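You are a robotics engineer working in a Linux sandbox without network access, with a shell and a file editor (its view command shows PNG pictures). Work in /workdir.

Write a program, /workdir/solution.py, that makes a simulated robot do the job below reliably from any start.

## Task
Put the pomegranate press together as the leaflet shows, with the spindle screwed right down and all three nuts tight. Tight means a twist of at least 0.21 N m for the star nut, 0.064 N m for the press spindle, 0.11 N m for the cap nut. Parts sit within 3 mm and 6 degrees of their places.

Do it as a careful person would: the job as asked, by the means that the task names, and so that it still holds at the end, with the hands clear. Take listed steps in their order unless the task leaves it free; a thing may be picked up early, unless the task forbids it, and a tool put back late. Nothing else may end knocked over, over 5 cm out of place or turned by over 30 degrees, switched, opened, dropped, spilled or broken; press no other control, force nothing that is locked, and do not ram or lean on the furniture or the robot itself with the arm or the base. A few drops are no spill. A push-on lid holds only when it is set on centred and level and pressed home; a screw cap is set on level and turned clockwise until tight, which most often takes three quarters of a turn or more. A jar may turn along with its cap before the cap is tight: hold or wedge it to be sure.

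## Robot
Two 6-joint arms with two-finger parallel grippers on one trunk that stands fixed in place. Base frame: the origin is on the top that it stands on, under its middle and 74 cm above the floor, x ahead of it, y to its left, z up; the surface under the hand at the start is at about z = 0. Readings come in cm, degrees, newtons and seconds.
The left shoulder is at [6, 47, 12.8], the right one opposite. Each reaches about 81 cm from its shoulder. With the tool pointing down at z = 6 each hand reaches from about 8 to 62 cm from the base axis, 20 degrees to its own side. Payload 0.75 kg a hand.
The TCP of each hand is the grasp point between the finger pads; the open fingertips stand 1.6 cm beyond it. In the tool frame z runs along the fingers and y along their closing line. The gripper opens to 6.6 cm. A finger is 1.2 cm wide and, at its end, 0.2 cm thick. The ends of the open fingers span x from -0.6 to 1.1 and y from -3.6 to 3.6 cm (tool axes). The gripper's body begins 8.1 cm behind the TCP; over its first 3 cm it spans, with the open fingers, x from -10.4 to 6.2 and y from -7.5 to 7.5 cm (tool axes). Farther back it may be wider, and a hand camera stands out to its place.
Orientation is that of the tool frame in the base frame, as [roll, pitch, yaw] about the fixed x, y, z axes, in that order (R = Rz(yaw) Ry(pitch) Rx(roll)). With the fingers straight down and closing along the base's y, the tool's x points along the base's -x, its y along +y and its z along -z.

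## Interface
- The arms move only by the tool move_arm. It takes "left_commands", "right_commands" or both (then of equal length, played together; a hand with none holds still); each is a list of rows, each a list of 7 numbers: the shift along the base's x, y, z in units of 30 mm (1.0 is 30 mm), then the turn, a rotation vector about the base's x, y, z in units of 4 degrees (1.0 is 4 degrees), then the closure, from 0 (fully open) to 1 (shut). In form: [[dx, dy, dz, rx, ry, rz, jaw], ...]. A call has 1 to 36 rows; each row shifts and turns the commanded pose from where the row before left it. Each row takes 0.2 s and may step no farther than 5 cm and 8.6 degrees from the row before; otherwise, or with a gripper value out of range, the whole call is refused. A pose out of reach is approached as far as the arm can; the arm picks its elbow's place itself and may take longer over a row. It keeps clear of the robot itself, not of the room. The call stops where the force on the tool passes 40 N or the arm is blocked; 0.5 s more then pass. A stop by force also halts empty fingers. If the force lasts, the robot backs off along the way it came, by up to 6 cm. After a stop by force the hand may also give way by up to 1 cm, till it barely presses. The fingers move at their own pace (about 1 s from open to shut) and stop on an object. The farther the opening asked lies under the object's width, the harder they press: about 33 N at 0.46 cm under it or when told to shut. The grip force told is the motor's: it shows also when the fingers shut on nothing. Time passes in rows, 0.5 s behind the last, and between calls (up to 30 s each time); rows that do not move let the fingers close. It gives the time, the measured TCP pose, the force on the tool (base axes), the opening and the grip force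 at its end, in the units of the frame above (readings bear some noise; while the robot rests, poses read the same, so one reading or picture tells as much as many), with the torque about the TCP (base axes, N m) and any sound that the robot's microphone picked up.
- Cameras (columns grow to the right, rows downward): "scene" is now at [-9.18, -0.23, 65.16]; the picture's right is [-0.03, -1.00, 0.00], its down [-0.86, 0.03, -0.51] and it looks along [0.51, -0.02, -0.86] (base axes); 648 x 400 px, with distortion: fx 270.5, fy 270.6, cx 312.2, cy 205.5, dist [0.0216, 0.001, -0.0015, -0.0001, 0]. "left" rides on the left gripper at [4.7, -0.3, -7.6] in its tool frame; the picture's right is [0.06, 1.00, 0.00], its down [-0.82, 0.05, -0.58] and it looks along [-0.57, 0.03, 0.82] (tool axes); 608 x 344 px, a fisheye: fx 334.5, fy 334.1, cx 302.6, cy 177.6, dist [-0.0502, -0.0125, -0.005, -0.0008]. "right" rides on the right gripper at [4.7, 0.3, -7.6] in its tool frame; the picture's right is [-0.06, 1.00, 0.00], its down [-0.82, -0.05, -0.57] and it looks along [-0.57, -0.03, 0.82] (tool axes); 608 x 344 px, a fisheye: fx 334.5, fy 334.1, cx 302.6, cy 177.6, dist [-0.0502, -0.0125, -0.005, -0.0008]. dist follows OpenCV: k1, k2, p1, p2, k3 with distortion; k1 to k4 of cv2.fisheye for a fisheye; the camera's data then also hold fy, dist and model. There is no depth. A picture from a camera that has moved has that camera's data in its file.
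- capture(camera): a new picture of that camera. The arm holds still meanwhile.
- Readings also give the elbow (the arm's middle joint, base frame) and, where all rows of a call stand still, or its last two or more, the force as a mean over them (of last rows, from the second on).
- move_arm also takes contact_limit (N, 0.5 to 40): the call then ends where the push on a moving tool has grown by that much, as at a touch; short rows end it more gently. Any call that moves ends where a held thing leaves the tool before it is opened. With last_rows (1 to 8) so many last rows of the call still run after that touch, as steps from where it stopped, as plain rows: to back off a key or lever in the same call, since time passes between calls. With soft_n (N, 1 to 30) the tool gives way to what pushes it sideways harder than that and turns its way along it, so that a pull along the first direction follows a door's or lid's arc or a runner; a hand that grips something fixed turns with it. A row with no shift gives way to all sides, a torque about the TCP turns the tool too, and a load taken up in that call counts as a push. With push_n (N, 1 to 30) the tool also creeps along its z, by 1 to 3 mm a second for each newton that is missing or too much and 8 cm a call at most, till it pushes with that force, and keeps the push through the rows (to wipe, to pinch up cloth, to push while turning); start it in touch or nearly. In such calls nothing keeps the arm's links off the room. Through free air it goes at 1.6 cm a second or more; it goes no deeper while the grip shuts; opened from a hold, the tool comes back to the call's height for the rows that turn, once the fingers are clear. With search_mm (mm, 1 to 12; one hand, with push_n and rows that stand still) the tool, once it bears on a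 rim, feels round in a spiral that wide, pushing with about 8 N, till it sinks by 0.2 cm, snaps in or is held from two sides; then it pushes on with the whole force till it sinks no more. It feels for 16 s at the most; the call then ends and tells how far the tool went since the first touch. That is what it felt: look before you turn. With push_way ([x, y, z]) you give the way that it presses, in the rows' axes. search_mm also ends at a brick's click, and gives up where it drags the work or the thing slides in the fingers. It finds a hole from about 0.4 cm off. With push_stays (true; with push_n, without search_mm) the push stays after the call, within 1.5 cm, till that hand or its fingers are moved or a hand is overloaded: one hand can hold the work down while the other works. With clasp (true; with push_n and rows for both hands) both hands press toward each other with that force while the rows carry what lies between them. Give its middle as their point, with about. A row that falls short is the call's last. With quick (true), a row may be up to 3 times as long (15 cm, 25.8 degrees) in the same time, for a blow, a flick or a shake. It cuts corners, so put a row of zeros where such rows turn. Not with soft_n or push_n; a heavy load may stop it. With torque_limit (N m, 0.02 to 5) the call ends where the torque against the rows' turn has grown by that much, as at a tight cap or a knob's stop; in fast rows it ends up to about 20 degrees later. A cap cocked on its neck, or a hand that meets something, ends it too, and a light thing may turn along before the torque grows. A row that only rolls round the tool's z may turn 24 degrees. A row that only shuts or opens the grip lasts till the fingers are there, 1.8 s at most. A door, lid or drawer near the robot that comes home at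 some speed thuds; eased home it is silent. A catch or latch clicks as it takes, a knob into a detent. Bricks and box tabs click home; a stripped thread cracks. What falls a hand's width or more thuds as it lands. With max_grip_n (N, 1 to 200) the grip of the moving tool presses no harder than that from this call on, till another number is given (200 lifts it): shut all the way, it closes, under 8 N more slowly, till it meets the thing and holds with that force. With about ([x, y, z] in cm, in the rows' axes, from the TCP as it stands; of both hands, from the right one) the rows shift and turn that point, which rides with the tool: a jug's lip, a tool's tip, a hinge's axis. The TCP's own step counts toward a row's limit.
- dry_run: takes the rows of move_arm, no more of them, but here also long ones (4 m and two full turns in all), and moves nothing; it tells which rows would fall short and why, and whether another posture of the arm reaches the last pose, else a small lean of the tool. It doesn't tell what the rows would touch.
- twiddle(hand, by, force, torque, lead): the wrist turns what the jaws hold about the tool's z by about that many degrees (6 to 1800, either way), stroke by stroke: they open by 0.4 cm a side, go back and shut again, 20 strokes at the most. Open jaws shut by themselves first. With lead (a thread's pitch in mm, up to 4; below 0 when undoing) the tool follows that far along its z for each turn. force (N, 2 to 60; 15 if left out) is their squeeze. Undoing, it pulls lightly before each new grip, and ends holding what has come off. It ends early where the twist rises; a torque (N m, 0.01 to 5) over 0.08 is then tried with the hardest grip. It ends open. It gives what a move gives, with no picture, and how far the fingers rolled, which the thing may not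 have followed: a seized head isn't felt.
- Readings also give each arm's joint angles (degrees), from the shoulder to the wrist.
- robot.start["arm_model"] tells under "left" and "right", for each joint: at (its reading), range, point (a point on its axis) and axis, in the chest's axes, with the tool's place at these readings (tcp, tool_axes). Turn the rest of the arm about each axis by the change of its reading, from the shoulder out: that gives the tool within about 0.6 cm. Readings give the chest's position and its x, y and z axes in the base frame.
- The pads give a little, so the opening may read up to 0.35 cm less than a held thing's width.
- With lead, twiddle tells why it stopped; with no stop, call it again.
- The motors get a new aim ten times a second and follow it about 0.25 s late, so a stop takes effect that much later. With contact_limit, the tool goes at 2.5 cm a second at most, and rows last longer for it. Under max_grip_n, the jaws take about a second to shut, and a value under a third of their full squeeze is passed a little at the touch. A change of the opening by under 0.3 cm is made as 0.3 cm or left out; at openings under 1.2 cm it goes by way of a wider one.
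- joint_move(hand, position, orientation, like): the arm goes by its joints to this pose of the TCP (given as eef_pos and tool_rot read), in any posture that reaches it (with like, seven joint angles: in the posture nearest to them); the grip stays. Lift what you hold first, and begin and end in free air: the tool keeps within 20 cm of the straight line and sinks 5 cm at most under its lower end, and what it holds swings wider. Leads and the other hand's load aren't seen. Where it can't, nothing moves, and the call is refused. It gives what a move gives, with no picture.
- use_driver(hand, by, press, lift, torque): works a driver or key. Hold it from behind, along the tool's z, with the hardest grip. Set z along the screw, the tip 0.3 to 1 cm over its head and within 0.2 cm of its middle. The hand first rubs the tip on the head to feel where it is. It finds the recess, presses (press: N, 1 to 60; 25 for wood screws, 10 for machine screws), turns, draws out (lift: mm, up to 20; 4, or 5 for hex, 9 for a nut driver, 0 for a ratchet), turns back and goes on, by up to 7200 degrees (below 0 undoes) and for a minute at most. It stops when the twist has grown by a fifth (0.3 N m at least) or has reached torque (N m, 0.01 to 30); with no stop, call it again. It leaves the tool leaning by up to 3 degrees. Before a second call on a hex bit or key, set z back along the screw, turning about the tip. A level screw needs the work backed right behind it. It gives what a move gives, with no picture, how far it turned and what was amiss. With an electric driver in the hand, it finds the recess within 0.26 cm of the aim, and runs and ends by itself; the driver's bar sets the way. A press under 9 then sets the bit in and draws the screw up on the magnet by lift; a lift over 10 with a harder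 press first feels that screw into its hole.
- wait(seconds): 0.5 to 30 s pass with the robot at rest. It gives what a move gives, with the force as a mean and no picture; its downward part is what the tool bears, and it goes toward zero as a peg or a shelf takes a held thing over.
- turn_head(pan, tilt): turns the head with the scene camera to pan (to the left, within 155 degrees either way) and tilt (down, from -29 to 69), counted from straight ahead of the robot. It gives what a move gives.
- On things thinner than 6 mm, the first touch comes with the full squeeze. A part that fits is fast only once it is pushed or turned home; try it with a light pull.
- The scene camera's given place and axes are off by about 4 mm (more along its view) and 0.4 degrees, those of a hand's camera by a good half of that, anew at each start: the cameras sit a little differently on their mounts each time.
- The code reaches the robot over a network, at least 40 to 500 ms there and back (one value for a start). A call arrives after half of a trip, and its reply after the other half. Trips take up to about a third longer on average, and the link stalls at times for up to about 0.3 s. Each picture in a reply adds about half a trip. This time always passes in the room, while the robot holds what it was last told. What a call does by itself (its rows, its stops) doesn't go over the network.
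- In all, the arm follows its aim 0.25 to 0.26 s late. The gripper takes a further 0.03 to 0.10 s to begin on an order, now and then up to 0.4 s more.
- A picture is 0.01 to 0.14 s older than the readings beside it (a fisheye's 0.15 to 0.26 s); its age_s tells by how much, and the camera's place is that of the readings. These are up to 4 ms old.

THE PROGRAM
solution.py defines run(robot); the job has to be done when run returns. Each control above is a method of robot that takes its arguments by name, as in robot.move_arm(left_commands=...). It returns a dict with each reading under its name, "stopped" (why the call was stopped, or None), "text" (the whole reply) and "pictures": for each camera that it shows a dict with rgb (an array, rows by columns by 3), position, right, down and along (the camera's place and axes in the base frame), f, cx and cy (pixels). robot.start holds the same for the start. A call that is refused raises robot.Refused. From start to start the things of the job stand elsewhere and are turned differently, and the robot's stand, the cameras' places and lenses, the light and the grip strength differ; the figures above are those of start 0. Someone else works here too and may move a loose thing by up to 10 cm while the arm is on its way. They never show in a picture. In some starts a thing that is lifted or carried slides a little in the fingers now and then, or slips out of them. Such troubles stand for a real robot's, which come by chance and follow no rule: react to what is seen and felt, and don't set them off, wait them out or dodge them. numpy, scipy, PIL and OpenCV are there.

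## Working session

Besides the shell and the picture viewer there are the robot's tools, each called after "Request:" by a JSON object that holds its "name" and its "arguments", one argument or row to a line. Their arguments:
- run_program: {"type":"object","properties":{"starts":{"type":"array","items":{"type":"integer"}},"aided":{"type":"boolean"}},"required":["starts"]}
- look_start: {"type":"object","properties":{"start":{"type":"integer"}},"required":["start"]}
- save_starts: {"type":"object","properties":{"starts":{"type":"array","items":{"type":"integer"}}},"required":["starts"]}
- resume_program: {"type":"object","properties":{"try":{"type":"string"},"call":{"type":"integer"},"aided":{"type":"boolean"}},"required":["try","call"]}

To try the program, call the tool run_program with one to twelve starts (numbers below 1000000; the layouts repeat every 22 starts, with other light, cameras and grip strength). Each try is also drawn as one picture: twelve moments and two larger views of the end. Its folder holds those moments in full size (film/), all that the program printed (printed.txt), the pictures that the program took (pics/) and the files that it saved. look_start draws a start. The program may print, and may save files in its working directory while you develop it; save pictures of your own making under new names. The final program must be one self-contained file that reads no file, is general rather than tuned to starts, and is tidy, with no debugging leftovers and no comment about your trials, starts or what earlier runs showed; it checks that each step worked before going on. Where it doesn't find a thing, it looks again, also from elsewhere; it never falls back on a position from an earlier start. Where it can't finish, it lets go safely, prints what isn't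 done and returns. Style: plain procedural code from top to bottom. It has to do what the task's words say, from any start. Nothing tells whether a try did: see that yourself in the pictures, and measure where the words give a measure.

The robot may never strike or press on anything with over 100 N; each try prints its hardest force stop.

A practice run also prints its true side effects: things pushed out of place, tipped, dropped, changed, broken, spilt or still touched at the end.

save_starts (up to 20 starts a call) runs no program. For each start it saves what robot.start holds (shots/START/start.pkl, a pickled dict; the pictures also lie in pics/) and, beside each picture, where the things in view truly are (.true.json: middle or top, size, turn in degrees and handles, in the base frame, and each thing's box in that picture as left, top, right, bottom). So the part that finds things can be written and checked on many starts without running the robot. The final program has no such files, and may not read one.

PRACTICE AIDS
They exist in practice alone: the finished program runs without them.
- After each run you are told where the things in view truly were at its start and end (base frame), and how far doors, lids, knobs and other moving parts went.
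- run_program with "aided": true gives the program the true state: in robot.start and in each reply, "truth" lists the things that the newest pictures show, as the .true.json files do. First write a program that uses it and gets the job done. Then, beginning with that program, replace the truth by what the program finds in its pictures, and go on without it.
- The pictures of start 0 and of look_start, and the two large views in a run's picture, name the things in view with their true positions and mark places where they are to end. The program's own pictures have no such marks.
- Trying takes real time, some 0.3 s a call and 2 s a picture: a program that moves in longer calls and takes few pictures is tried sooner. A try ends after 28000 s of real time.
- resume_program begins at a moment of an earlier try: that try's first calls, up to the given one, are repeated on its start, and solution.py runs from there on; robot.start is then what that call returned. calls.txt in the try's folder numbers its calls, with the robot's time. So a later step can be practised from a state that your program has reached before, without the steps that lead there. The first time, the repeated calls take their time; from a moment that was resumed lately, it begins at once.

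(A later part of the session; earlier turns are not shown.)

```bash
cd /workdir; wc -l src/*.py; cat src/j_take.py
```

```text
   152 src/a_geo.py
   117 src/b_solid.py
    67 src/c_arm.py
   154 src/d_fit.py
   175 src/e_parts.py
   167 src/f_room.py
   232 src/g_move.py
   164 src/h_look.py
   490 src/i_find.py
   241 src/j_take.py
   443 src/k_put.py
   200 src/l_move.py
   193 src/m_run.py
    89 src/x_bot.py
    93 src/x_cal.py
    12 src/x_cam.py
    46 src/x_dev.py
    33 src/x_kin.py
    97 src/x_tail.py
    33 src/x_view.py
  3198 total
from i_find import *
# ---------------------------------------------------------------- how each part is held and where it goes


def part(width, pinch, grips, seats, entry, turn=15, force=200, opening=2.0, leans=(0, 10, 20, 30, 40, -10, -20),
         lift=1.5, slack=0.0):
    """width: across the fingers; pinch: the point between the pads that does the gripping; grips: (x, y, z, azimuth) on
    the part; seats: its places on the base; entry: the height at which it meets its guide; turn: its symmetry;
    slack: how far over its seat it is let go."""
    return Record(width=width, pinch=np.array(pinch, float), grips=grips, seats=seats, entry=entry, turn=turn,
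                  force=force, opening=min(width + opening, FULL_GAP), leans=leans, lift=lift, slack=slack)


def on_rods(z):
    return [(x, 0, z) for x in RODS]


BESIDE_EARS = [(*xy, 1.2, bearing(xy) + side) for xy in circle(4.56, 12)[[1, 5, 7, 11]] for side in (-90, 90)]
SLANTS = (45, 55, 35, 65, 25, -45, -55, -35, -65)
PARTS = {
    "cup": part(4.72, (0.3, 0, 0.5), [(0, 0, 2.9, 0)], [(*CUP_RING, 1.4)], 1.7, force=12),
    "catcher": part(5.42, (0.3, 0, 0.7), [(0, 0, 1.9, 0)], [(*CUP_RING, 3.65)], 5.4, force=12),
    "pan": part(0.24, (0.4, 0, 1.05), BESIDE_EARS, [(0, 0, 6.2)], ROD_TOP, turn=360, leans=(0, 10, -10, 20)),
    "disc": part(5.44, (0.4, 0, 1.25), [(0, 0, 0.65, 0)], [(0, 0, 6.62)], 7.5, force=20, leans=(0, 8, -8)),
    "basket": part(0.23, (0.3, 0, 0.5), [(0, 2.95, 4.6, 0), (0, -2.95, 4.6, 0)], [(0, 0, 6.62)], 7.85),
    "plunger": part(1.6, (0.3, 0, 0.5), [(0, 0, 5.0, 0)], [(0, 0, 7.82)], 12.15, force=20),
    "tube": part(1.6, (0.3, 0, 0.5), [(0, 0, 5.2, 0), (0, 0, 7.5, 0)], on_rods(6.62), ROD_TOP, lift=3.5),
    "bar": part(3.18, (0.3, 0, 0.7), [(x, 0, 1.3, 0) for x in (0, -3, 3)], [(0, 0, 15.72)], ROD_TOP, turn=180),
    "washer": part(1.6, (0.45, 0, 1.3), [(0, 0, 0.1, 0)], on_rods(17.5), ROD_TOP, opening=1.2, slack=0.6),
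    "star": part(3.0, (0.2, 0, 0.9), [(0, 0, 1.15, 90)], on_rods(17.7), ROD_TOP, turn=60, force=20, opening=1.6,
                 leans=(0, 10, -10, 20), slack=0.9),
    "spindle": part(2.6, (0.3, 0, 0.9), [(0, 0, 5.0, 0)], [(0, 0, 13.8)], 17.5, opening=1.4, leans=SLANTS, lift=3.5,
                    slack=1.5),
    "grip": part(5.6, (0.3, 0, 1.25), [(0, 0, 0.65, 0)], [(0, 0, 19.8)], 22.0, turn=30, force=20, leans=(0, 8, -8)),
    "cap": part(2.2, (0.3, 0, 1.15), [(0, 0, 0.85, 0)], [(0, 0, 21.0)], 22.0, leans=(0, 10, -10), slack=0.65),
    "loose washer": part(1.6, (0.45, 0, 1.3), [(0, 0, 0.55, 0)], on_rods(17.5), ROD_TOP, opening=1.2, leans=(0,),
                         slack=0.6),
    "lying tube": part(1.6, (0.3, 0, 1.15), [(0, 0, 5.2, 0)], on_rods(6.62), ROD_TOP, leans=SLANTS, lift=2.5),
}
SECOND_HOLDS = {
    "spindle": part(1.13, (0.4, 0, 1.15), [(0, 0, z, 0) for z in (2.6, 1.9, 1.2)], [], 0, opening=1.0, lift=2.5),
    "catcher": part(1.0, (0.3, 0, 1.1), [(0, y, 1.9, 0) for y in (2.2, -2.2)], [], 0, force=12, opening=1.6, lift=2.5),
    "cup": part(0.35, (0.3, 0, 0.7), [(0, y, 3.3, 0) for y in (2.2, -2.2)], [], 0, force=12, opening=1.6, lift=2.5),
}


def set_goal(thing):
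    """Chooses how the part is to be held and where it goes, by how it stands now."""
    thing.lying = tilt_of(world(thing)) > 45 or thing.kind == "spindle"
    state = "lying " if thing.lying else "" if thing.racked else "loose "
    thing.spec = PARTS.get(state + thing.kind, PARTS[thing.kind])
    thing.seat = thing.spec.seats[thing.number]
    thing.depth = thing.spec.entry - thing.seat[2]
    thing.hover = thing.depth + (2.8 if is_keyed(thing) else 1.8)


# ---------------------------------------------------------------- taking parts up


def grasp_pose(spec, grip, lean):
    """The tool's pose in the part's axes."""
    return tool_pose(grip[:3], grip[3], lean) @ pose(-spec.pinch)


def ease(arm, room, poses, floor=0.0):
    """How comfortable a set of tool poses is: below zero if one of them is blocked or out of reach."""
    if poses[0][2, 2] > -0.3 or apply(poses[0], room.hand[:, :3])[:, 2].min() < floor + 0.22:
        return -9.0
    angles = [motor_angles(arm, T) for T in poses]
    if not all(within_limits(q, 1.5) for q in angles):
        return -9.0
    slack = min(np.minimum(q - JOINT_LOW, JOINT_HIGH - q).min() for q in angles)
    gap = min(clearance(room, T) for T in poses)
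    return gap + 0.1 if gap < 0.3 else min(gap, 1.5) + min(slack, 15) / 15 + 0.5 - max(abs(q[3]) for q in angles) / 180


def room_for(job, arm, thing, spec):
    """The surroundings of the open hand at a part. The fingers may reach into the pan once that is on the base.

    At a part that is hemmed in, they may come closer to its low neighbours."""
    pan = job.things["pan"]
    room = surroundings(job, arm, [thing] + [pan] * pan.done, spec.opening, load=False)
    room.posts[room.posts[:, 3] < 4, 2] -= thing.hemmed_in
    return room


def pick_choices(job, arm, thing, spec, grasp, place):
    """The tool's poses that take the part from this place with this grasp. Those that have failed count less."""
    room, floor = room_for(job, arm, thing, spec), min(apply(place, thing.shape.corners)[:, 2].min(), 0)
    choices = []
    for turn in range(0, 360, spec.turn):
        T = place @ spin(turn) @ grasp
        failures = sum(norm(as_six(inv(T) @ failed) / (3, 3, 3, 25, 25, 40)) < 1 for failed in thing.failed)
        choices.append((ease(arm, room, [T, raised(T, 3), raised(T, 6)], floor) * 0.5 ** failures, T))
    return choices


def seat_choices(job, arm, thing, grasp):
    """The tool's poses that have the part on its seat with this grasp."""
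    room = room_for(job, arm, thing, thing.spec)
    heights = np.linspace(1, thing.hover, 4)
    turns = range(0, 360, thing.spec.turn if is_keyed(thing) else 15)
    poses = [thing.holder.T @ pose(thing.seat) @ spin(turn) @ grasp for turn in turns]
    return [(ease(arm, room, [raised(T, h) for h in heights]), T) for T in poses]


def choose_grasp(job, arm, thing, place):
    """The tool's pose that takes the part from this place so that it can be put on its seat."""
    spec, choices = thing.spec, []
    for rank, lean in enumerate(spec.leans):
        for order, grip in enumerate(spec.grips):
            grasp = grasp_pose(spec, grip, lean)
            score, T = best_of(pick_choices(job, arm, thing, spec, grasp, place))
            if score > 0:
                score = min(score, best_of(seat_choices(job, arm, thing, grasp))[0])
                choices.append((score * 0.9 ** rank * 0.99 ** order, T))
        if best_of(choices)[0] > 3 * 0.9 ** (rank + 1):
            break
    return best_of(choices)


def neighbours(job, thing):
    centre = world(thing)[:3, 3]
    return [other for other in job.things.values() if other is not thing and other.seen
            and norm(world(other)[:3, 3] - centre) < 25]


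def examine(job, thing):
    """Finds out from two sides how a part that has fallen lies."""
    middle, others, views, found = middle_of(thing.shape, thing.T), neighbours(job, thing), [], []
    arm, rest = looking_arm(job, middle), LOOKS[thing.kind].rest
    for side in (-45, 45):
        bring_camera(job, arm, middle, 18, tool_pose(middle, bearing(middle - SHOULDER[arm.side]) + side))
        views.append(hand_view(job, arm))
    park(job, job.arms["left"])
    for view, second in (views, views[::-1]):
        for match, T in fallen_poses(view, thing, thing.T, others, 2.8)[:4]:
            found.append((np.sqrt(match * match_on_table(second, thing, T, others, 0.8)[0]), T))
    match, T = best_of(found)
    print('  examined', round(match, 2), middle_of(thing.shape, T), round(tilt_of(T)), [(round(m, 2), round(tilt_of(U))) for m, U in found])  #DBG
    if match < 0.8 * LOOKS[thing.kind].sure:
        raise lose_sight(thing)
    standing = T @ inv(rest)
    thing.fallen, thing.measured = tilt_of(standing) > 4 or standing[2, 3] > 0.5, True
    thing.T = T if thing.fallen else flat(*standing[:2, 3], 0, yaw_of(standing)) @ rest


def check_perch(view, washer, others, radius, match):
    """A washer that has slid off its rib fits the picture clearly better on the rack's board or on the table."""
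    fits = [match_on_table(view, washer, raised(washer.T, height - washer.T[2, 3]), others, radius)
            for height in (0, BOARD) if height < washer.T[2, 3] - 0.4]
    lower_match, T = best_of(fits)
    if lower_match > 1.2 * max(match, LOOKS["washer"].sure):
        washer.T, washer.measured, washer.racked = T, True, False
        raise Trouble(f"the {washer.name} lies lower than expected")


def measure_loose(job, arm, thing, radius, turns=(0,)):
    """Fits a loose part to a new picture; it counts as lost if it isn't there. Glare may hide its colour."""
    view, others = hand_view(job, arm), neighbours(job, thing)
    match, T = match_on_table(view, thing, thing.T, others, radius, turns)
    if thing.kind == "washer" and radius > 1:
        check_perch(view, thing, others, radius, match)
    colour = colour_match(view, thing.kind, T, others, job.edge)
    print('  look', round(match, 2), round(colour, 2), (T - thing.T)[:3, 3], round(wrap(yaw_of(T) - yaw_of(thing.T))))  #DBG
    if match < (LOOKS[thing.kind].sure if radius > 1 else 0.12) or (match * colour < 0.03 and match < 0.45):
        raise lose_sight(thing)
    thing.T, thing.measured = T, True


def look_closely(job, arm, thing, T):
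    """Measures the part from a pose like the one that is to take it."""
    set_gap(job, arm, FULL_GAP)
    if is_lying_spindle(thing):
        return measure_spindle(job, arm, thing)
    size = np.ptp(apply(thing.T, thing.shape.corners), axis=0).max()
    looking_down = T @ nod(max(0, 125 - tilt_of(T @ arm.mount)))
    bring_camera(job, arm, middle_of(thing.shape, thing.T), 13 + 0.5 * size, looking_down)
    if tilt_of(thing.T) > 20:
        turns = (-10, -5, 0, 5, 10, 173, 180, 187)
    else:
        turns = (0,) if thing.kind in ROUND else ANY_TURN.get(thing.kind, (-10, -5, 0, 5, 10))
    measure_loose(job, arm, thing, 2.8, turns)


def no_hold(thing):
    thing.hemmed_in = min(thing.hemmed_in + 0.25, 1.0)
    return Trouble(f"there is no room to take the {thing.name}")


def take(job, arm, thing, spec, T):
    """Looks at the part, grips it with the tool at about this pose, and lifts it."""
    grasp = inv(thing.T) @ T
    look_closely(job, arm, thing, T)
    score, T = best_of([(score - 0.02 * norm(rotvec(other @ inv(T))), other)
                        for score, other in pick_choices(job, arm, thing, spec, grasp, thing.T) if score > -0.1])
    if T is None:
        raise no_hold(thing)
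    thing.failed.append(T)
    grasp, before = inv(thing.T) @ T, thing.T
    set_gap(job, arm, spec.opening)
    top = apply(thing.T, thing.shape.corners)[:, 2].max()
    above = raised(T, max(top + 2.6 - T[2, 3], 2))
    approach(job, arm, above)
    settle(job, arm, above, tolerance=0.2)
    measure_loose(job, arm, thing, 0.8)
    T = raised(thing.T @ grasp, (before - thing.T)[2, 3] / 2)
    slide(job, arm, T, 0.5)
    settle(job, arm, T, spec.pinch, 0.12)
    measure_loose(job, arm, thing, 0.4)
    print('  at grasp', (inv(hand_pose(arm)) @ thing.T - inv(grasp))[:3, 3], miss(arm, T))  #DBG
    if norm(miss(arm, T, spec.pinch)[:3]) > 0.6:
        raise Trouble(f"the hand does not get to the {thing.name}")
    if spec is PARTS["loose washer"]:
        slide(job, arm, raised(T, -0.55), 0.15, free=False)
    lift = thing.spec.entry + 1 - thing.T[2, 3] if is_over_seat(thing) and thing.T[2, 3] > 1 else spec.lift
    pinch(job, arm, thing, spec, grasp)
    thing.failed.pop()
    thing.not_at.clear()
    rise(job, arm, max(lift, spec.lift))


def close_on(job, arm, thing, spec, force):
    """Shuts the fingers, and makes sure that they have the part between them."""
    set_gap(job, arm, 0, force)
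    if not max(spec.width - (0.6 if thing.kind == "star" else 0.37), 0.1) < arm.gap < spec.width + 0.35:
        set_gap(job, arm, spec.opening if is_loose(thing) or thing.kind in WITH_PLAY else FULL_GAP)
        raise Trouble(f"the fingers did not close on the {thing.name}")


def pinch(job, arm, thing, spec, grasp):
    """Takes hold of the part, which draws it into the middle between the fingers."""
    held = inv(hand_pose(arm)) @ world(thing)
    held[1, 3] -= apply(held @ grasp, spec.pinch)[1]
    close_on(job, arm, thing, spec, spec.force)
    print('  gap', arm.gap, job.reply[arm.side + '_finger_force'])  #DBG
    hold = frame(pose(spec.pinch) @ nod(bearing(held[[2, 0], 2])), parent=arm.hand)
    thing.T, thing.parent = inv(hold.T) @ held, hold
    thing.racked = thing.measured = thing.fallen = False
    thing.hemmed_in = 0.0
    arm.load, arm.load_gap, thing.held_match = thing, arm.gap, 1.0
```

```bash
cd /workdir; cat src/k_put.py
```

```text
from j_take import *
# ---------------------------------------------------------------- putting parts on

GOOD_MATCH, POOR_MATCH = 0.3, 0.15
WITH_PLAY = ("cup", "catcher", "disc", "basket", "plunger")
HIDES_BASE = ("pan", "bar", "spindle")
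HELD_TURNS = {"pan": (0, -3.5, 3.5), "basket": (0, -3.5, 3.5), "grip": (0, -7, 7, 15), "spindle": (0, -22, 22, 45)}
EASILY_TIPPED = ("pan", "plunger", "washer", "star", "spindle")
WIDER_SWINGS = (0.22, 0.33, 0.45)
AIMS = [(0, 0, 0), (0, 0, 0)] + [(*xy, 0.8 * (-1) ** k) for k, xy in enumerate(circle(0.19, 6)[[0, 3, 2, 5, 4, 1]])]


def measure_held(arm, view, touched=False, solids=()):
    """Fits the held part to a picture. It may sit as before, or have drooped, slid or swung between the pads."""
    thing, hold, solids = arm.load, arm.load.parent, list(solids)
    start, found, thin, flips = hold.T, [], thing.spec.width < 1, touched and thing.kind == "washer"
    spread = np.array((0.15, 0.12, 0.2, 2, 3, 5) if thin else (0.12, 0.08, 0.2, 1, 3 if flips else 0.7, 20))
    turns = HELD_TURNS.get(thing.kind, (0,))

    def weigh(weight, T, turns):
        for turn, (reaches, leeway) in itertools.product(turns, (((2, 2), 0.15), ((6, 3, 2), 0.5))):
            hold.prior, hold.T, hold.sigma = T @ spin(turn), T @ spin(turn), spread * leeway
            fit([(view, [thing], solids)], reaches)
            match = agreement(view, [thing], solids)
            found.append((match * weight * np.exp(-norm(as_six(inv(T) @ hold.T) / spread) ** 2 / 16), match, hold.T))

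    droops = np.array([2.5, 5] * thin) * -np.sign(thing.T[1, 3])
    nods = range(-60, 61, 10) if flips else (4, -4, 9, -9, 15, -15) * (thin or touched)
    guesses = [(1, start)] + [(0.95, start @ pose(R=rot((droop, 0, 0)))) for droop in droops]
    guesses += [(0.8, start @ pose(UP * slid)) for slid in (-0.3, -0.6, -0.9, 0.3, 0.6, 0.9)]
    guesses += [(0.85 if flips else 0.75, start @ nod(swing)) for swing in nods]
    for weight, T in guesses:
        weigh(weight, T, turns)
        if best_of(found)[1] > 0.85 * max(thing.held_match, GOOD_MATCH) and not flips:
            break
    for swing in (0, -12, 12, -25, 25):
        if best_of(found)[1] < 0.24:
            hold.prior, hold.T, hold.sigma = start @ nod(swing), start @ nod(swing), np.array((0.4, 0.1, 0.4, 3, 3, 8))
            match = search(view, hold, [thing], solids, 1.0, turns)
            found.append((match * (0.5 if swing else 0.65), match, hold.T))
    worth, match, T = best_of(found)
    for turn in (-9, -6, -3, 3, 6, 9) * (thing.kind == "pan"):
        weigh(0.96 * worth / max(match, 0.01), T @ thing.T @ spin(turn) @ inv(thing.T), (0,))
    _, match, hold.T = best_of(found)
    hold.sigma = np.zeros(6)
    draw(view, [thing], solids, f'{thing.name} {match:.2f}')  #DBG
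    print('   held', round(match, 2), len(found), as_six(inv(start) @ hold.T))  #DBG
    return match


def aim_view(view, thing):
    """For a part with one guide, the edges near that guide count most."""
    one_guide = thing is not None and not is_keyed(thing)
    view.focus = apply(thing.holder.T, (*thing.seat[:2], thing.spec.entry)) if one_guide else None


def play_of(part):
    """By how much a part may be off its place on the base."""
    sideways = 0.12 if part.kind in WITH_PLAY else 0.05
    return sideways, sideways, 0.05, 0, 0, 0.5 * is_keyed(part)


def measure_base(job, arm, view, radius):
    """Fits the base, with the parts on it, to a picture. Where it fits badly, it may have been pushed aside."""
    base, found = job.things["base"], []
    start = flat(*base.T[:2, 3], 0, yaw_of(base.T))
    if radius < 0.3:
        tries = [(radius, (0,), 0.5, 1)]
    else:
        tries = [(radius, range(-6, 7, 3), 3, 1), (3.0, range(-18, 19, 3), 6, 0.85)]
    aim_view(view, arm.load)
    for reach, turns, turn, weight in tries:
        parts = [frame(part.T, play_of(part), base, part.shape) for part in with_parts(job, base)[1:]]
        base.prior = base.T = start
        base.sigma = np.array([reach, reach, 0.12, 0.25, 0.25, turn])
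        match = search(view, base, [base] + parts, [arm.load] if arm.load else [], reach, turns)
        found.append((match * weight * (weight == 1 or match > GOOD_MATCH), match, base.T))
        if match > GOOD_MATCH or tilt_of(world(view.camera)) < 125:
            break
    _, match, base.T = best_of(found)
    base.sigma, view.focus = np.zeros(6), None
    return match


def lined_up(arm, aim=(0, 0, 0)):
    """The tool's pose that has the held part on its seat, with the least turn from how it is now."""
    thing = arm.load
    return thing.holder.T @ flat(*np.add(thing.seat, (*aim[:2], 0)), turn_on_seat(thing) + aim[2]) @ inv(in_hand(arm))


def height_over(arm, T):
    """How far the held part is above the place that it has with the tool at T."""
    return -miss(arm, T, in_hand(arm)[:3, 3])[2]


def wiggle(job, arm, start, end, radius, twist=0.0):
    """Goes from one pose to another close by while the wrist swings the held part round in a rosette."""
    point, t = in_hand(arm)[:3, 3], np.linspace(0, 1, 64 if radius > 0.2 else 18 if arm.load.kind == "pan" else 32)
    swing, angle = radius * np.sin(np.pi * t) ** 0.7, 0.74 * np.arange(len(t))
    offsets = np.c_[swing * np.cos(angle), swing * np.sin(angle), twist * np.sin(4 * np.pi * t)]
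    J = np.array([-miss(arm, hand_pose(arm), point, arm.q + 0.1 * np.eye(6)[j])[[0, 1, 5]] for j in (3, 4, 5)]).T / 0.1
    path = arm.q + np.linspace(fine_step(arm, start, point), fine_step(arm, end, point), len(t))
    path[:, 3:] += np.clip(np.linalg.solve(J, offsets.T).T, -20, 20)
    follow(job, arm, list(path), free=False)


def lower(job, arm, T, height, swings, enough=0.0):
    """Lowers the held part to a height over its place, swinging it where it catches. False if it stays caught."""
    for radius in swings:
        if radius:
            twist = 7 * radius * (arm.load.kind in ("pan", "bar", "grip"))
            wiggle(job, arm, raised(T, height_over(arm, T) - 0.05), raised(T, height), radius, twist)
        else:
            slide(job, arm, raised(T, height), 0.4, free=False)
        print('   down', round(height, 2), radius, round(height_over(arm, T), 2), miss(arm, T, in_hand(arm)[:3, 3])[:2], job.reply[arm.side + '_force'])  #DBG
        if height_over(arm, T) < max(enough, max(height, -0.05) + (0.33 if 0 < radius < 0.2 else 0.45)):
            return True
    return False


def carry_over(job, arm, wrist=None):
    """Brings the held part over its seat, if asked with the wrist's roll near some angle."""
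    thing = arm.load
    choices = [(score - (0 if wrist is None else abs(motor_angles(arm, T)[5] - wrist) / 60), T)
               for score, T in seat_choices(job, arm, thing, inv(in_hand(arm))) if score > -0.2]
    room = surroundings(job, arm)
    for _, T in sorted(choices, key=lambda choice: -choice[0])[:6]:
        if plan(arm, room, raised(T, thing.hover), 0.9):
            return travel(job, arm, raised(T, thing.hover))
    raise Trouble(f"the {thing.name} can't be brought to its place")


def look_past_load(job, arm, view):
    """A picture from a little aside, where more of the base and its parts show beside the held part."""
    here, room = hand_pose(arm), surroundings(job, arm)
    bodies = [job.things["bar"]] * 3 * job.things["bar"].done + with_parts(job, arm.load.holder)
    bodies = [body for body in bodies if body.kind not in WITH_PLAY]
    choices = []
    for shift in lattice((-12, 12), (-12, 12), (-6 * arm.load.lying, 0), 3):
        if ease(arm, room, [shifted(here, shift)]) > 1.8:
            moved = [frame(shifted(world(body), -shift), shape=body.shape) for body in bodies]
            shown = sum(len(visible_edges(view, body, [arm.load]).index) for body in moved)
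            choices.append((np.log(shown + 20) - 0.025 * norm(shift), shifted(here, shift)))
    if choices:
        approach(job, arm, best_of(choices)[1])
    return hand_view(job, arm)


def line_up(job, arm, aim, touched):
    """Brings the held part just over its guide, off by the aim (x, y, turn). Gives the tool's pose at the seat."""
    thing = arm.load
    view = hand_view(job, arm)
    if measure_held(arm, view, touched) < POOR_MATCH or tilt_of(world(thing)) > 28:
        raise Trouble(f"the {thing.name} does not sit in the fingers as it should")
    base = 0 if thing.kind in HIDES_BASE else measure_base(job, arm, view, 0.8)
    for _ in range(2):
        if base < 0.2:
            view = look_past_load(job, arm, view)
            base = measure_base(job, arm, view, 0.8)
    print('  line up', round(base, 2), as_six(thing.parent.T))  #DBG
    if base < 0.2:
        raise Trouble(f"the place of the {thing.name} is not seen as it should be")
    if norm(miss(arm, lined_up(arm))[:2]) > 1:
        approach(job, arm, raised(lined_up(arm), thing.hover))
    slide(job, arm, raised(lined_up(arm), thing.depth + 0.6), 0.5)
    view = hand_view(job, arm)
    thing.held_match = measure_held(arm, view)
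    if not is_keyed(thing):
        measure_base(job, arm, view, 0.25)
    debug_truth(job, arm)  #DBG
    T = lined_up(arm, aim)
    settle(job, arm, raised(T, thing.depth + 0.3), in_hand(arm)[:3, 3])
    return T


def stages(thing, down_to):
    """Heights over the seat by which the part is lowered, each with the swing that eases it past an edge there."""
    last, steps = down_to - (0.12 if thing.kind in WITH_PLAY else 0.3), [(thing.depth - 0.7, 0.13)]
    if thing.spec.entry == ROD_TOP:
        steps += [(THREAD_END + 0.3 - thing.seat[2], 0), (THREAD_END - 0.6 - thing.seat[2], 0.16)]
    steps += [(height, 0) for height in np.arange(steps[-1][0] - 1.6, last + 0.5, -1.6)]
    steps = [step for step in steps if step[0] > last + 0.05]
    return steps + [(last, 0 if steps else 0.13)]


def is_threaded(job, arm):
    """A part that has missed its guide tips or slides between the pads instead of going down."""
    thing = arm.load
    match = measure_held(arm, hand_view(job, arm), True, with_parts(job, thing.holder))
    T = inv(thing.holder.T) @ world(thing)
    ends = apply(T, [(x * is_keyed(thing), 0, 0) for x in RODS])[:, 2]
    print('   threaded', round(match, 2), ends - thing.spec.entry, round(tilt_of(T), 1), truly(job, thing))  #DBG
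    sunk = thing.spec.entry - ends.max() > (0.45 if thing.kind == "washer" else 0.25)
    level = tilt_of(T) < (5 if is_keyed(thing) else 25 if thing.kind == "washer" else 9)
    return sunk and level and match > 0.4 * thing.held_match and arm.gap > 0.8 * arm.load_gap


def go_down(job, arm, T, down_to):
    """Lowers the part from just over its guide. False if it has missed the guide or stays caught."""
    thing = arm.load
    for count, (height, swing) in enumerate(stages(thing, down_to)):
        if count:
            wider = WIDER_SWINGS[:1] if thing.kind == "washer" else WIDER_SWINGS
        else:
            wider = () if thing.kind in EASILY_TIPPED else WIDER_SWINGS[:2]
        if not lower(job, arm, T, height, (swing, *wider), 0 if count else (down_to + thing.depth) / 2):
            return False
        if count < 2 and thing.kind in HIDES_BASE + ("washer", "star") and not is_threaded(job, arm):
            return False
    return True


def enter(job, arm, down_to):
    """Threads the held part onto its guide and lowers it to this height over its seat. Gives the seated pose."""
    thing = arm.load
    for attempt, aim in enumerate(AIMS):
        T = line_up(job, arm, aim, attempt > 0)
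        if go_down(job, arm, T, down_to):
            return T
        rise(job, arm, thing.hover - height_over(arm, T))
    raise Trouble(f"the {thing.name} does not go into its place")


def centre_on_seat(job, arm, T):
    """Holds a part that has play on its seat just over the middle of that play."""
    point = in_hand(arm)[:3, 3]
    slide(job, arm, raised(T, min(height_over(arm, T), 0.3) + 0.2))
    view = hand_view(job, arm)
    measure_held(arm, view, solids=with_parts(job, arm.load.holder))
    measure_base(job, arm, view, 0.25)
    debug_truth(job, arm)  #DBG
    goal = shifted(T, (apply(lined_up(arm), point) - apply(T, point)) * (1, 1, 0))
    settle(job, arm, raised(goal, height_over(arm, T)), point, 0.04)
    print('   centred', miss(arm, goal, point), (goal - T)[:2, 3])  #DBG


def twist_of(job, arm):
    """The torque against turning clockwise."""
    return -float(np.dot(job.reply[arm.side + "_ft_torque"], hand_pose(arm)[:3, 2]))


def find_square(job, arm):
    """Lowers the grip onto the spindle's square and turns it there till it drops over it."""
    T = enter(job, arm, 1.5)
    slide(job, arm, raised(T, 0.6), 0.4, free=False)
    top = max(height_over(arm, T), 1.15)
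    for _ in range(27):
        if height_over(arm, T) < top - 0.3 or twist_of(job, arm) > 0.16:
            break
        before, T = T, T @ in_hand(arm) @ spin(-7) @ inv(in_hand(arm))
        wiggle(job, arm, raised(before, top - 0.6), raised(T, top - 0.7), 0.11)
        print('   keying', round(top, 2), round(height_over(arm, T), 2), round(miss(arm, T)[5], 1), round(twist_of(job, arm), 2))  #DBG
    if not lower(job, arm, lined_up(arm) @ spin(-1), -0.3, (0, *WIDER_SWINGS)):
        raise Trouble("the grip does not go over the square")
    return T


def let_go(job, arm, thing):
    set_gap(job, arm, min(thing.spec.opening, thing.spec.width + 1.4))
    rise(job, arm, 3)


def plunger_offset(job, arm, plunger):
    """How far the plunger's top face is off the press's axis, as seen from above. Zero where that is not clear."""
    base, top = plunger.holder, apply(world(plunger), PLUNGER_TOP.corners.mean(0))
    bring_camera(job, arm, top, 15, tool_pose(top, bearing(top - SHOULDER[arm.side]), -30))
    view, face = hand_view(job, arm), frame(pose(plunger.seat), (0.25, 0.25, 0.02, 0, 0, 0), base, PLUNGER_TOP)
    clear = measure_base(job, arm, view, 0.4) > GOOD_MATCH and search(view, face, [face], [], 0.45) > 0.2
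    print('  plunger off', clear, face.T[:2, 3], round(tilt_of(world(view.camera))), truly(job, plunger))  #DBG
    return base.T[:3, :2] @ face.T[:2, 3] * clear


def centre_plunger(job, arm, plunger, T, point):
    """The plunger has the basket's play as well as its own. If need be, the tool takes it again at T and shifts it."""
    for _ in range(3):
        offset = plunger_offset(job, arm, plunger)
        if not 0.13 < norm(offset) < 0.5:
            break
        approach(job, arm, raised(T, 3))
        slide(job, arm, T, 0.5)
        settle(job, arm, T, plunger.spec.pinch, 0.04)
        close_on(job, arm, plunger, plunger.spec, plunger.spec.force)
        T = shifted(T, -offset)
        settle(job, arm, raised(T, 0.15), point, 0.04)
        let_go(job, arm, plunger)


def put_on(job, arm):
    """Puts the held part on the base and lets go of it."""
    thing = arm.load
    if thing.kind == "grip":
        carry_over(job, arm, wrist=-60)
        T = find_square(job, arm)
    else:
        carry_over(job, arm)
        T = enter(job, arm, thing.spec.slack)
    if thing.kind in WITH_PLAY:
        centre_on_seat(job, arm, T)
    else:
        relax(job, arm)
    T, point, arm.load = hand_pose(arm), in_hand(arm)[:3, 3], None
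    put_on_seat(thing)
    let_go(job, arm, thing)
    if thing.kind == "plunger":
        centre_plunger(job, arm, thing, T, point)


def shows_plunger(view, plunger, others):
    """The plunger's edges are faint, but its black is easily told from the white disc under it."""
    points = apply(world(plunger), np.c_[np.r_[circle(0.5, 8), circle(1.8, 16)], [5.8] * 8 + [0.45] * 16])
    pixels = pixels_of(view, points)
    pixels = pixels[shows(view, pixels) & unhidden(view, points, others + [plunger])]
    return len(pixels) > 3 and np.median(sample(tints(view), pixels)[:, 0]) < -0.7


def measure_seated(job, arm, thing):
    """Fits the base and a part on it to a new picture. Gives the part's match and its pose on the base."""
    view, found = hand_view(job, arm), []
    thing.parent = None
    if measure_base(job, arm, view, 0.4) > POOR_MATCH:
        for height in (0, 0.6, 1.2):
            body = frame(raised(flat(*thing.seat, yaw_of(thing.T)), height), parent=thing.holder, shape=thing.shape)
            body.name = thing.name  #DBG
            body.sigma = np.array([0.1, 0.1, 0.4, 1, 1, 0 if thing.kind in ROUND else 10])
            others = [other for other in with_parts(job, thing.holder) if other is not thing]
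            match = search(view, body, [body], others, 0.4, ANY_TURN.get(thing.kind, (0,)))
            if thing.kind == "plunger":
                match += 0.1 if shows_plunger(view, body, others) else -0.1
            found.append((match * (1 if height <= thing.spec.slack else 0.8), body.T))
    thing.parent = thing.holder
    print('  seated', *[f'{m:.2f}@{T[2, 3] - thing.seat[2]:.2f}' for m, T in found], best_of(found + [(0, thing.T)])[1][:2, 3] - thing.seat[:2], truly(job, thing))  #DBG
    return best_of(found + [(0, thing.T)])


def check_seated(job, arm, thing):
    """Makes sure, if need be from several sides, that the part is on its seat. If not, it counts as loose again."""
    looks, turn = [], yaw_of(thing.T)
    for side in (None, 0, 70, -70):
        if side is not None:
            middle = middle_of(thing.shape, world(thing))
            bring_camera(job, arm, middle, 18, tool_pose(middle, bearing(middle - SHOULDER[arm.side]) + side))
        match, T = measure_seated(job, arm, thing)
        height = T[2, 3] - thing.seat[2]
        in_place = -0.6 < height < thing.spec.slack + 0.55 and tilt_of(T) < 4
        in_place &= norm(T[:2, 3] - thing.seat[:2]) < 0.45 and not (is_keyed(thing) and abs(wrap(yaw_of(T) - turn)) > 5)
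        looks.append((match, T))
        if in_place and match > 0.23:
            thing.T = flat(*thing.seat, turn if is_keyed(thing) else yaw_of(T))
            thing.T = raised(thing.T, max(height, 0) * (thing.kind in THREADS))
            return
    match, T = best_of(looks)
    thing.T, thing.parent, thing.seen = thing.holder.T @ T, None, match > 0.22
    thing.measured, thing.fallen, thing.done = thing.seen, may_lie_askew(thing) and not thing.seen, False
    raise Trouble(f"the {thing.name} is not on its seat")


# ---------------------------------------------------------------- screwing

STROKE = 150.0
THREADS = {"star": Record(tight=0.21, height=2.15), "spindle": Record(tight=0.064, height=6.15),
           "cap": Record(tight=0.11, height=2.15)}


def upright_over(arm, thing, xy):
    """The tool's pose for turning a screwed part whose axis is at xy on the base."""
    point = (*xy, thing.seat[2] + THREADS[thing.kind].height)
    poses = [thing.holder.T @ tool_pose(point, azimuth) for azimuth in (90, -90)]
    poses = [(-abs(q[5]), T) for T in poses for q in [motor_angles(arm, T)] if within_limits(q)]
    if not poses:
        raise Trouble(f"the {thing.name} is out of reach")
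    return best_of(poses)[1]


def straddle(job, arm, thing):
    """Puts the open fingers round a screwed part, on its axis. Gives its height over its seat and the tool's pose."""
    set_gap(job, arm, thing.spec.width + 1.5)
    approach(job, arm, raised(upright_over(arm, thing, thing.seat[:2]), 3.5))
    if not arm.aim_known:
        regain_aim(job, arm)
    heights = []
    for height in (1.0, 0.0):
        match, T = measure_seated(job, arm, thing)
        trusted = match > 0.2 and norm(T[:2, 3] - thing.seat[:2]) < 0.35
        goal = raised(upright_over(arm, thing, T[:2, 3] if trusted else thing.seat[:2]), height)
        slide(job, arm, goal, 0.5)
        settle(job, arm, goal, (0, 0, 0.7), 0.05 + 0.1 * height)
        heights += [T[2, 3] - thing.seat[2]] * bool(trusted)
    relax(job, arm)
    return min(heights, default=0.0), goal


def run_down(job, arm, thing, goal):
    """Turns the part in long strokes till it meets its seat. The light grip slips there before the base can turn."""
    spec = thing.spec
    for _ in range(11):
        roll(job, arm, -STROKE - arm.q[5])
        drift = miss(arm, goal)[:3]
        if norm(drift) > 0.3:
            settle(job, arm, shifted(hand_pose(arm), drift), tolerance=0.08)
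            relax(job, arm)
            print('   drift', drift, miss(arm, goal)[:3])  #DBG
        close_on(job, arm, thing, spec, 15 / spec.width)
        free = roll(job, arm, STROKE - arm.q[5], torque_limit=0.06)
        print('   stroke', round(arm.q[5]), arm.gap, round(twist_of(job, arm), 2), job.reply[arm.side + '_force'], job.reply[arm.side + '_finger_force'])  #DBG
        set_gap(job, arm, spec.width + 1.1)
        if not free:
            break


def tighten(job, arm, thing, wanted):
    """Turns on in small steps with a hard grip, bearing down so that the base stays put. Gives the twist reached."""
    close_on(job, arm, thing, thing.spec, 200)
    follow(job, arm, [motor_angles(arm, raised(hand_pose(arm), -0.5))], free=False)
    twists, reached = [0.0, 0.0], 0.0
    for step in range(16):
        roll(job, arm, 3)
        twists.append(twist_of(job, arm))
        reached = max(reached, np.mean(twists[-3:]))
        if reached >= wanted or (step > 8 and reached < 0.08):
            break
    print('   tighten', round(reached, 2), np.array(twists[2:]), arm.gap, job.reply[arm.side + '_force'], job.reply[arm.side + '_finger_force'])  #DBG
    relax(job, arm)
    set_gap(job, arm, thing.spec.width + 1.5)
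    return reached


def screw_down(job, arm, thing):
    """Screws a part that rests on its thread right down. The twist aimed at allows for the wrist's own friction."""
    tight, twist, snug = THREADS[thing.kind].tight, 0.0, False
    for _ in range(10):
        height, goal = straddle(job, arm, thing)
        snug = snug and height < 0.4
        if snug:
            twist = tighten(job, arm, thing, tight + 0.1)
        else:
            run_down(job, arm, thing, goal)
        rise(job, arm, 3.5)
        snug = not snug or twist > 0.1
        if twist > tight + 0.075:
            thing.T = flat(*thing.seat, yaw_of(thing.T))
            measure_seated(job, arm, thing)  #DBG
            return
    raise Trouble(f"the {thing.name} does not get tight")
```

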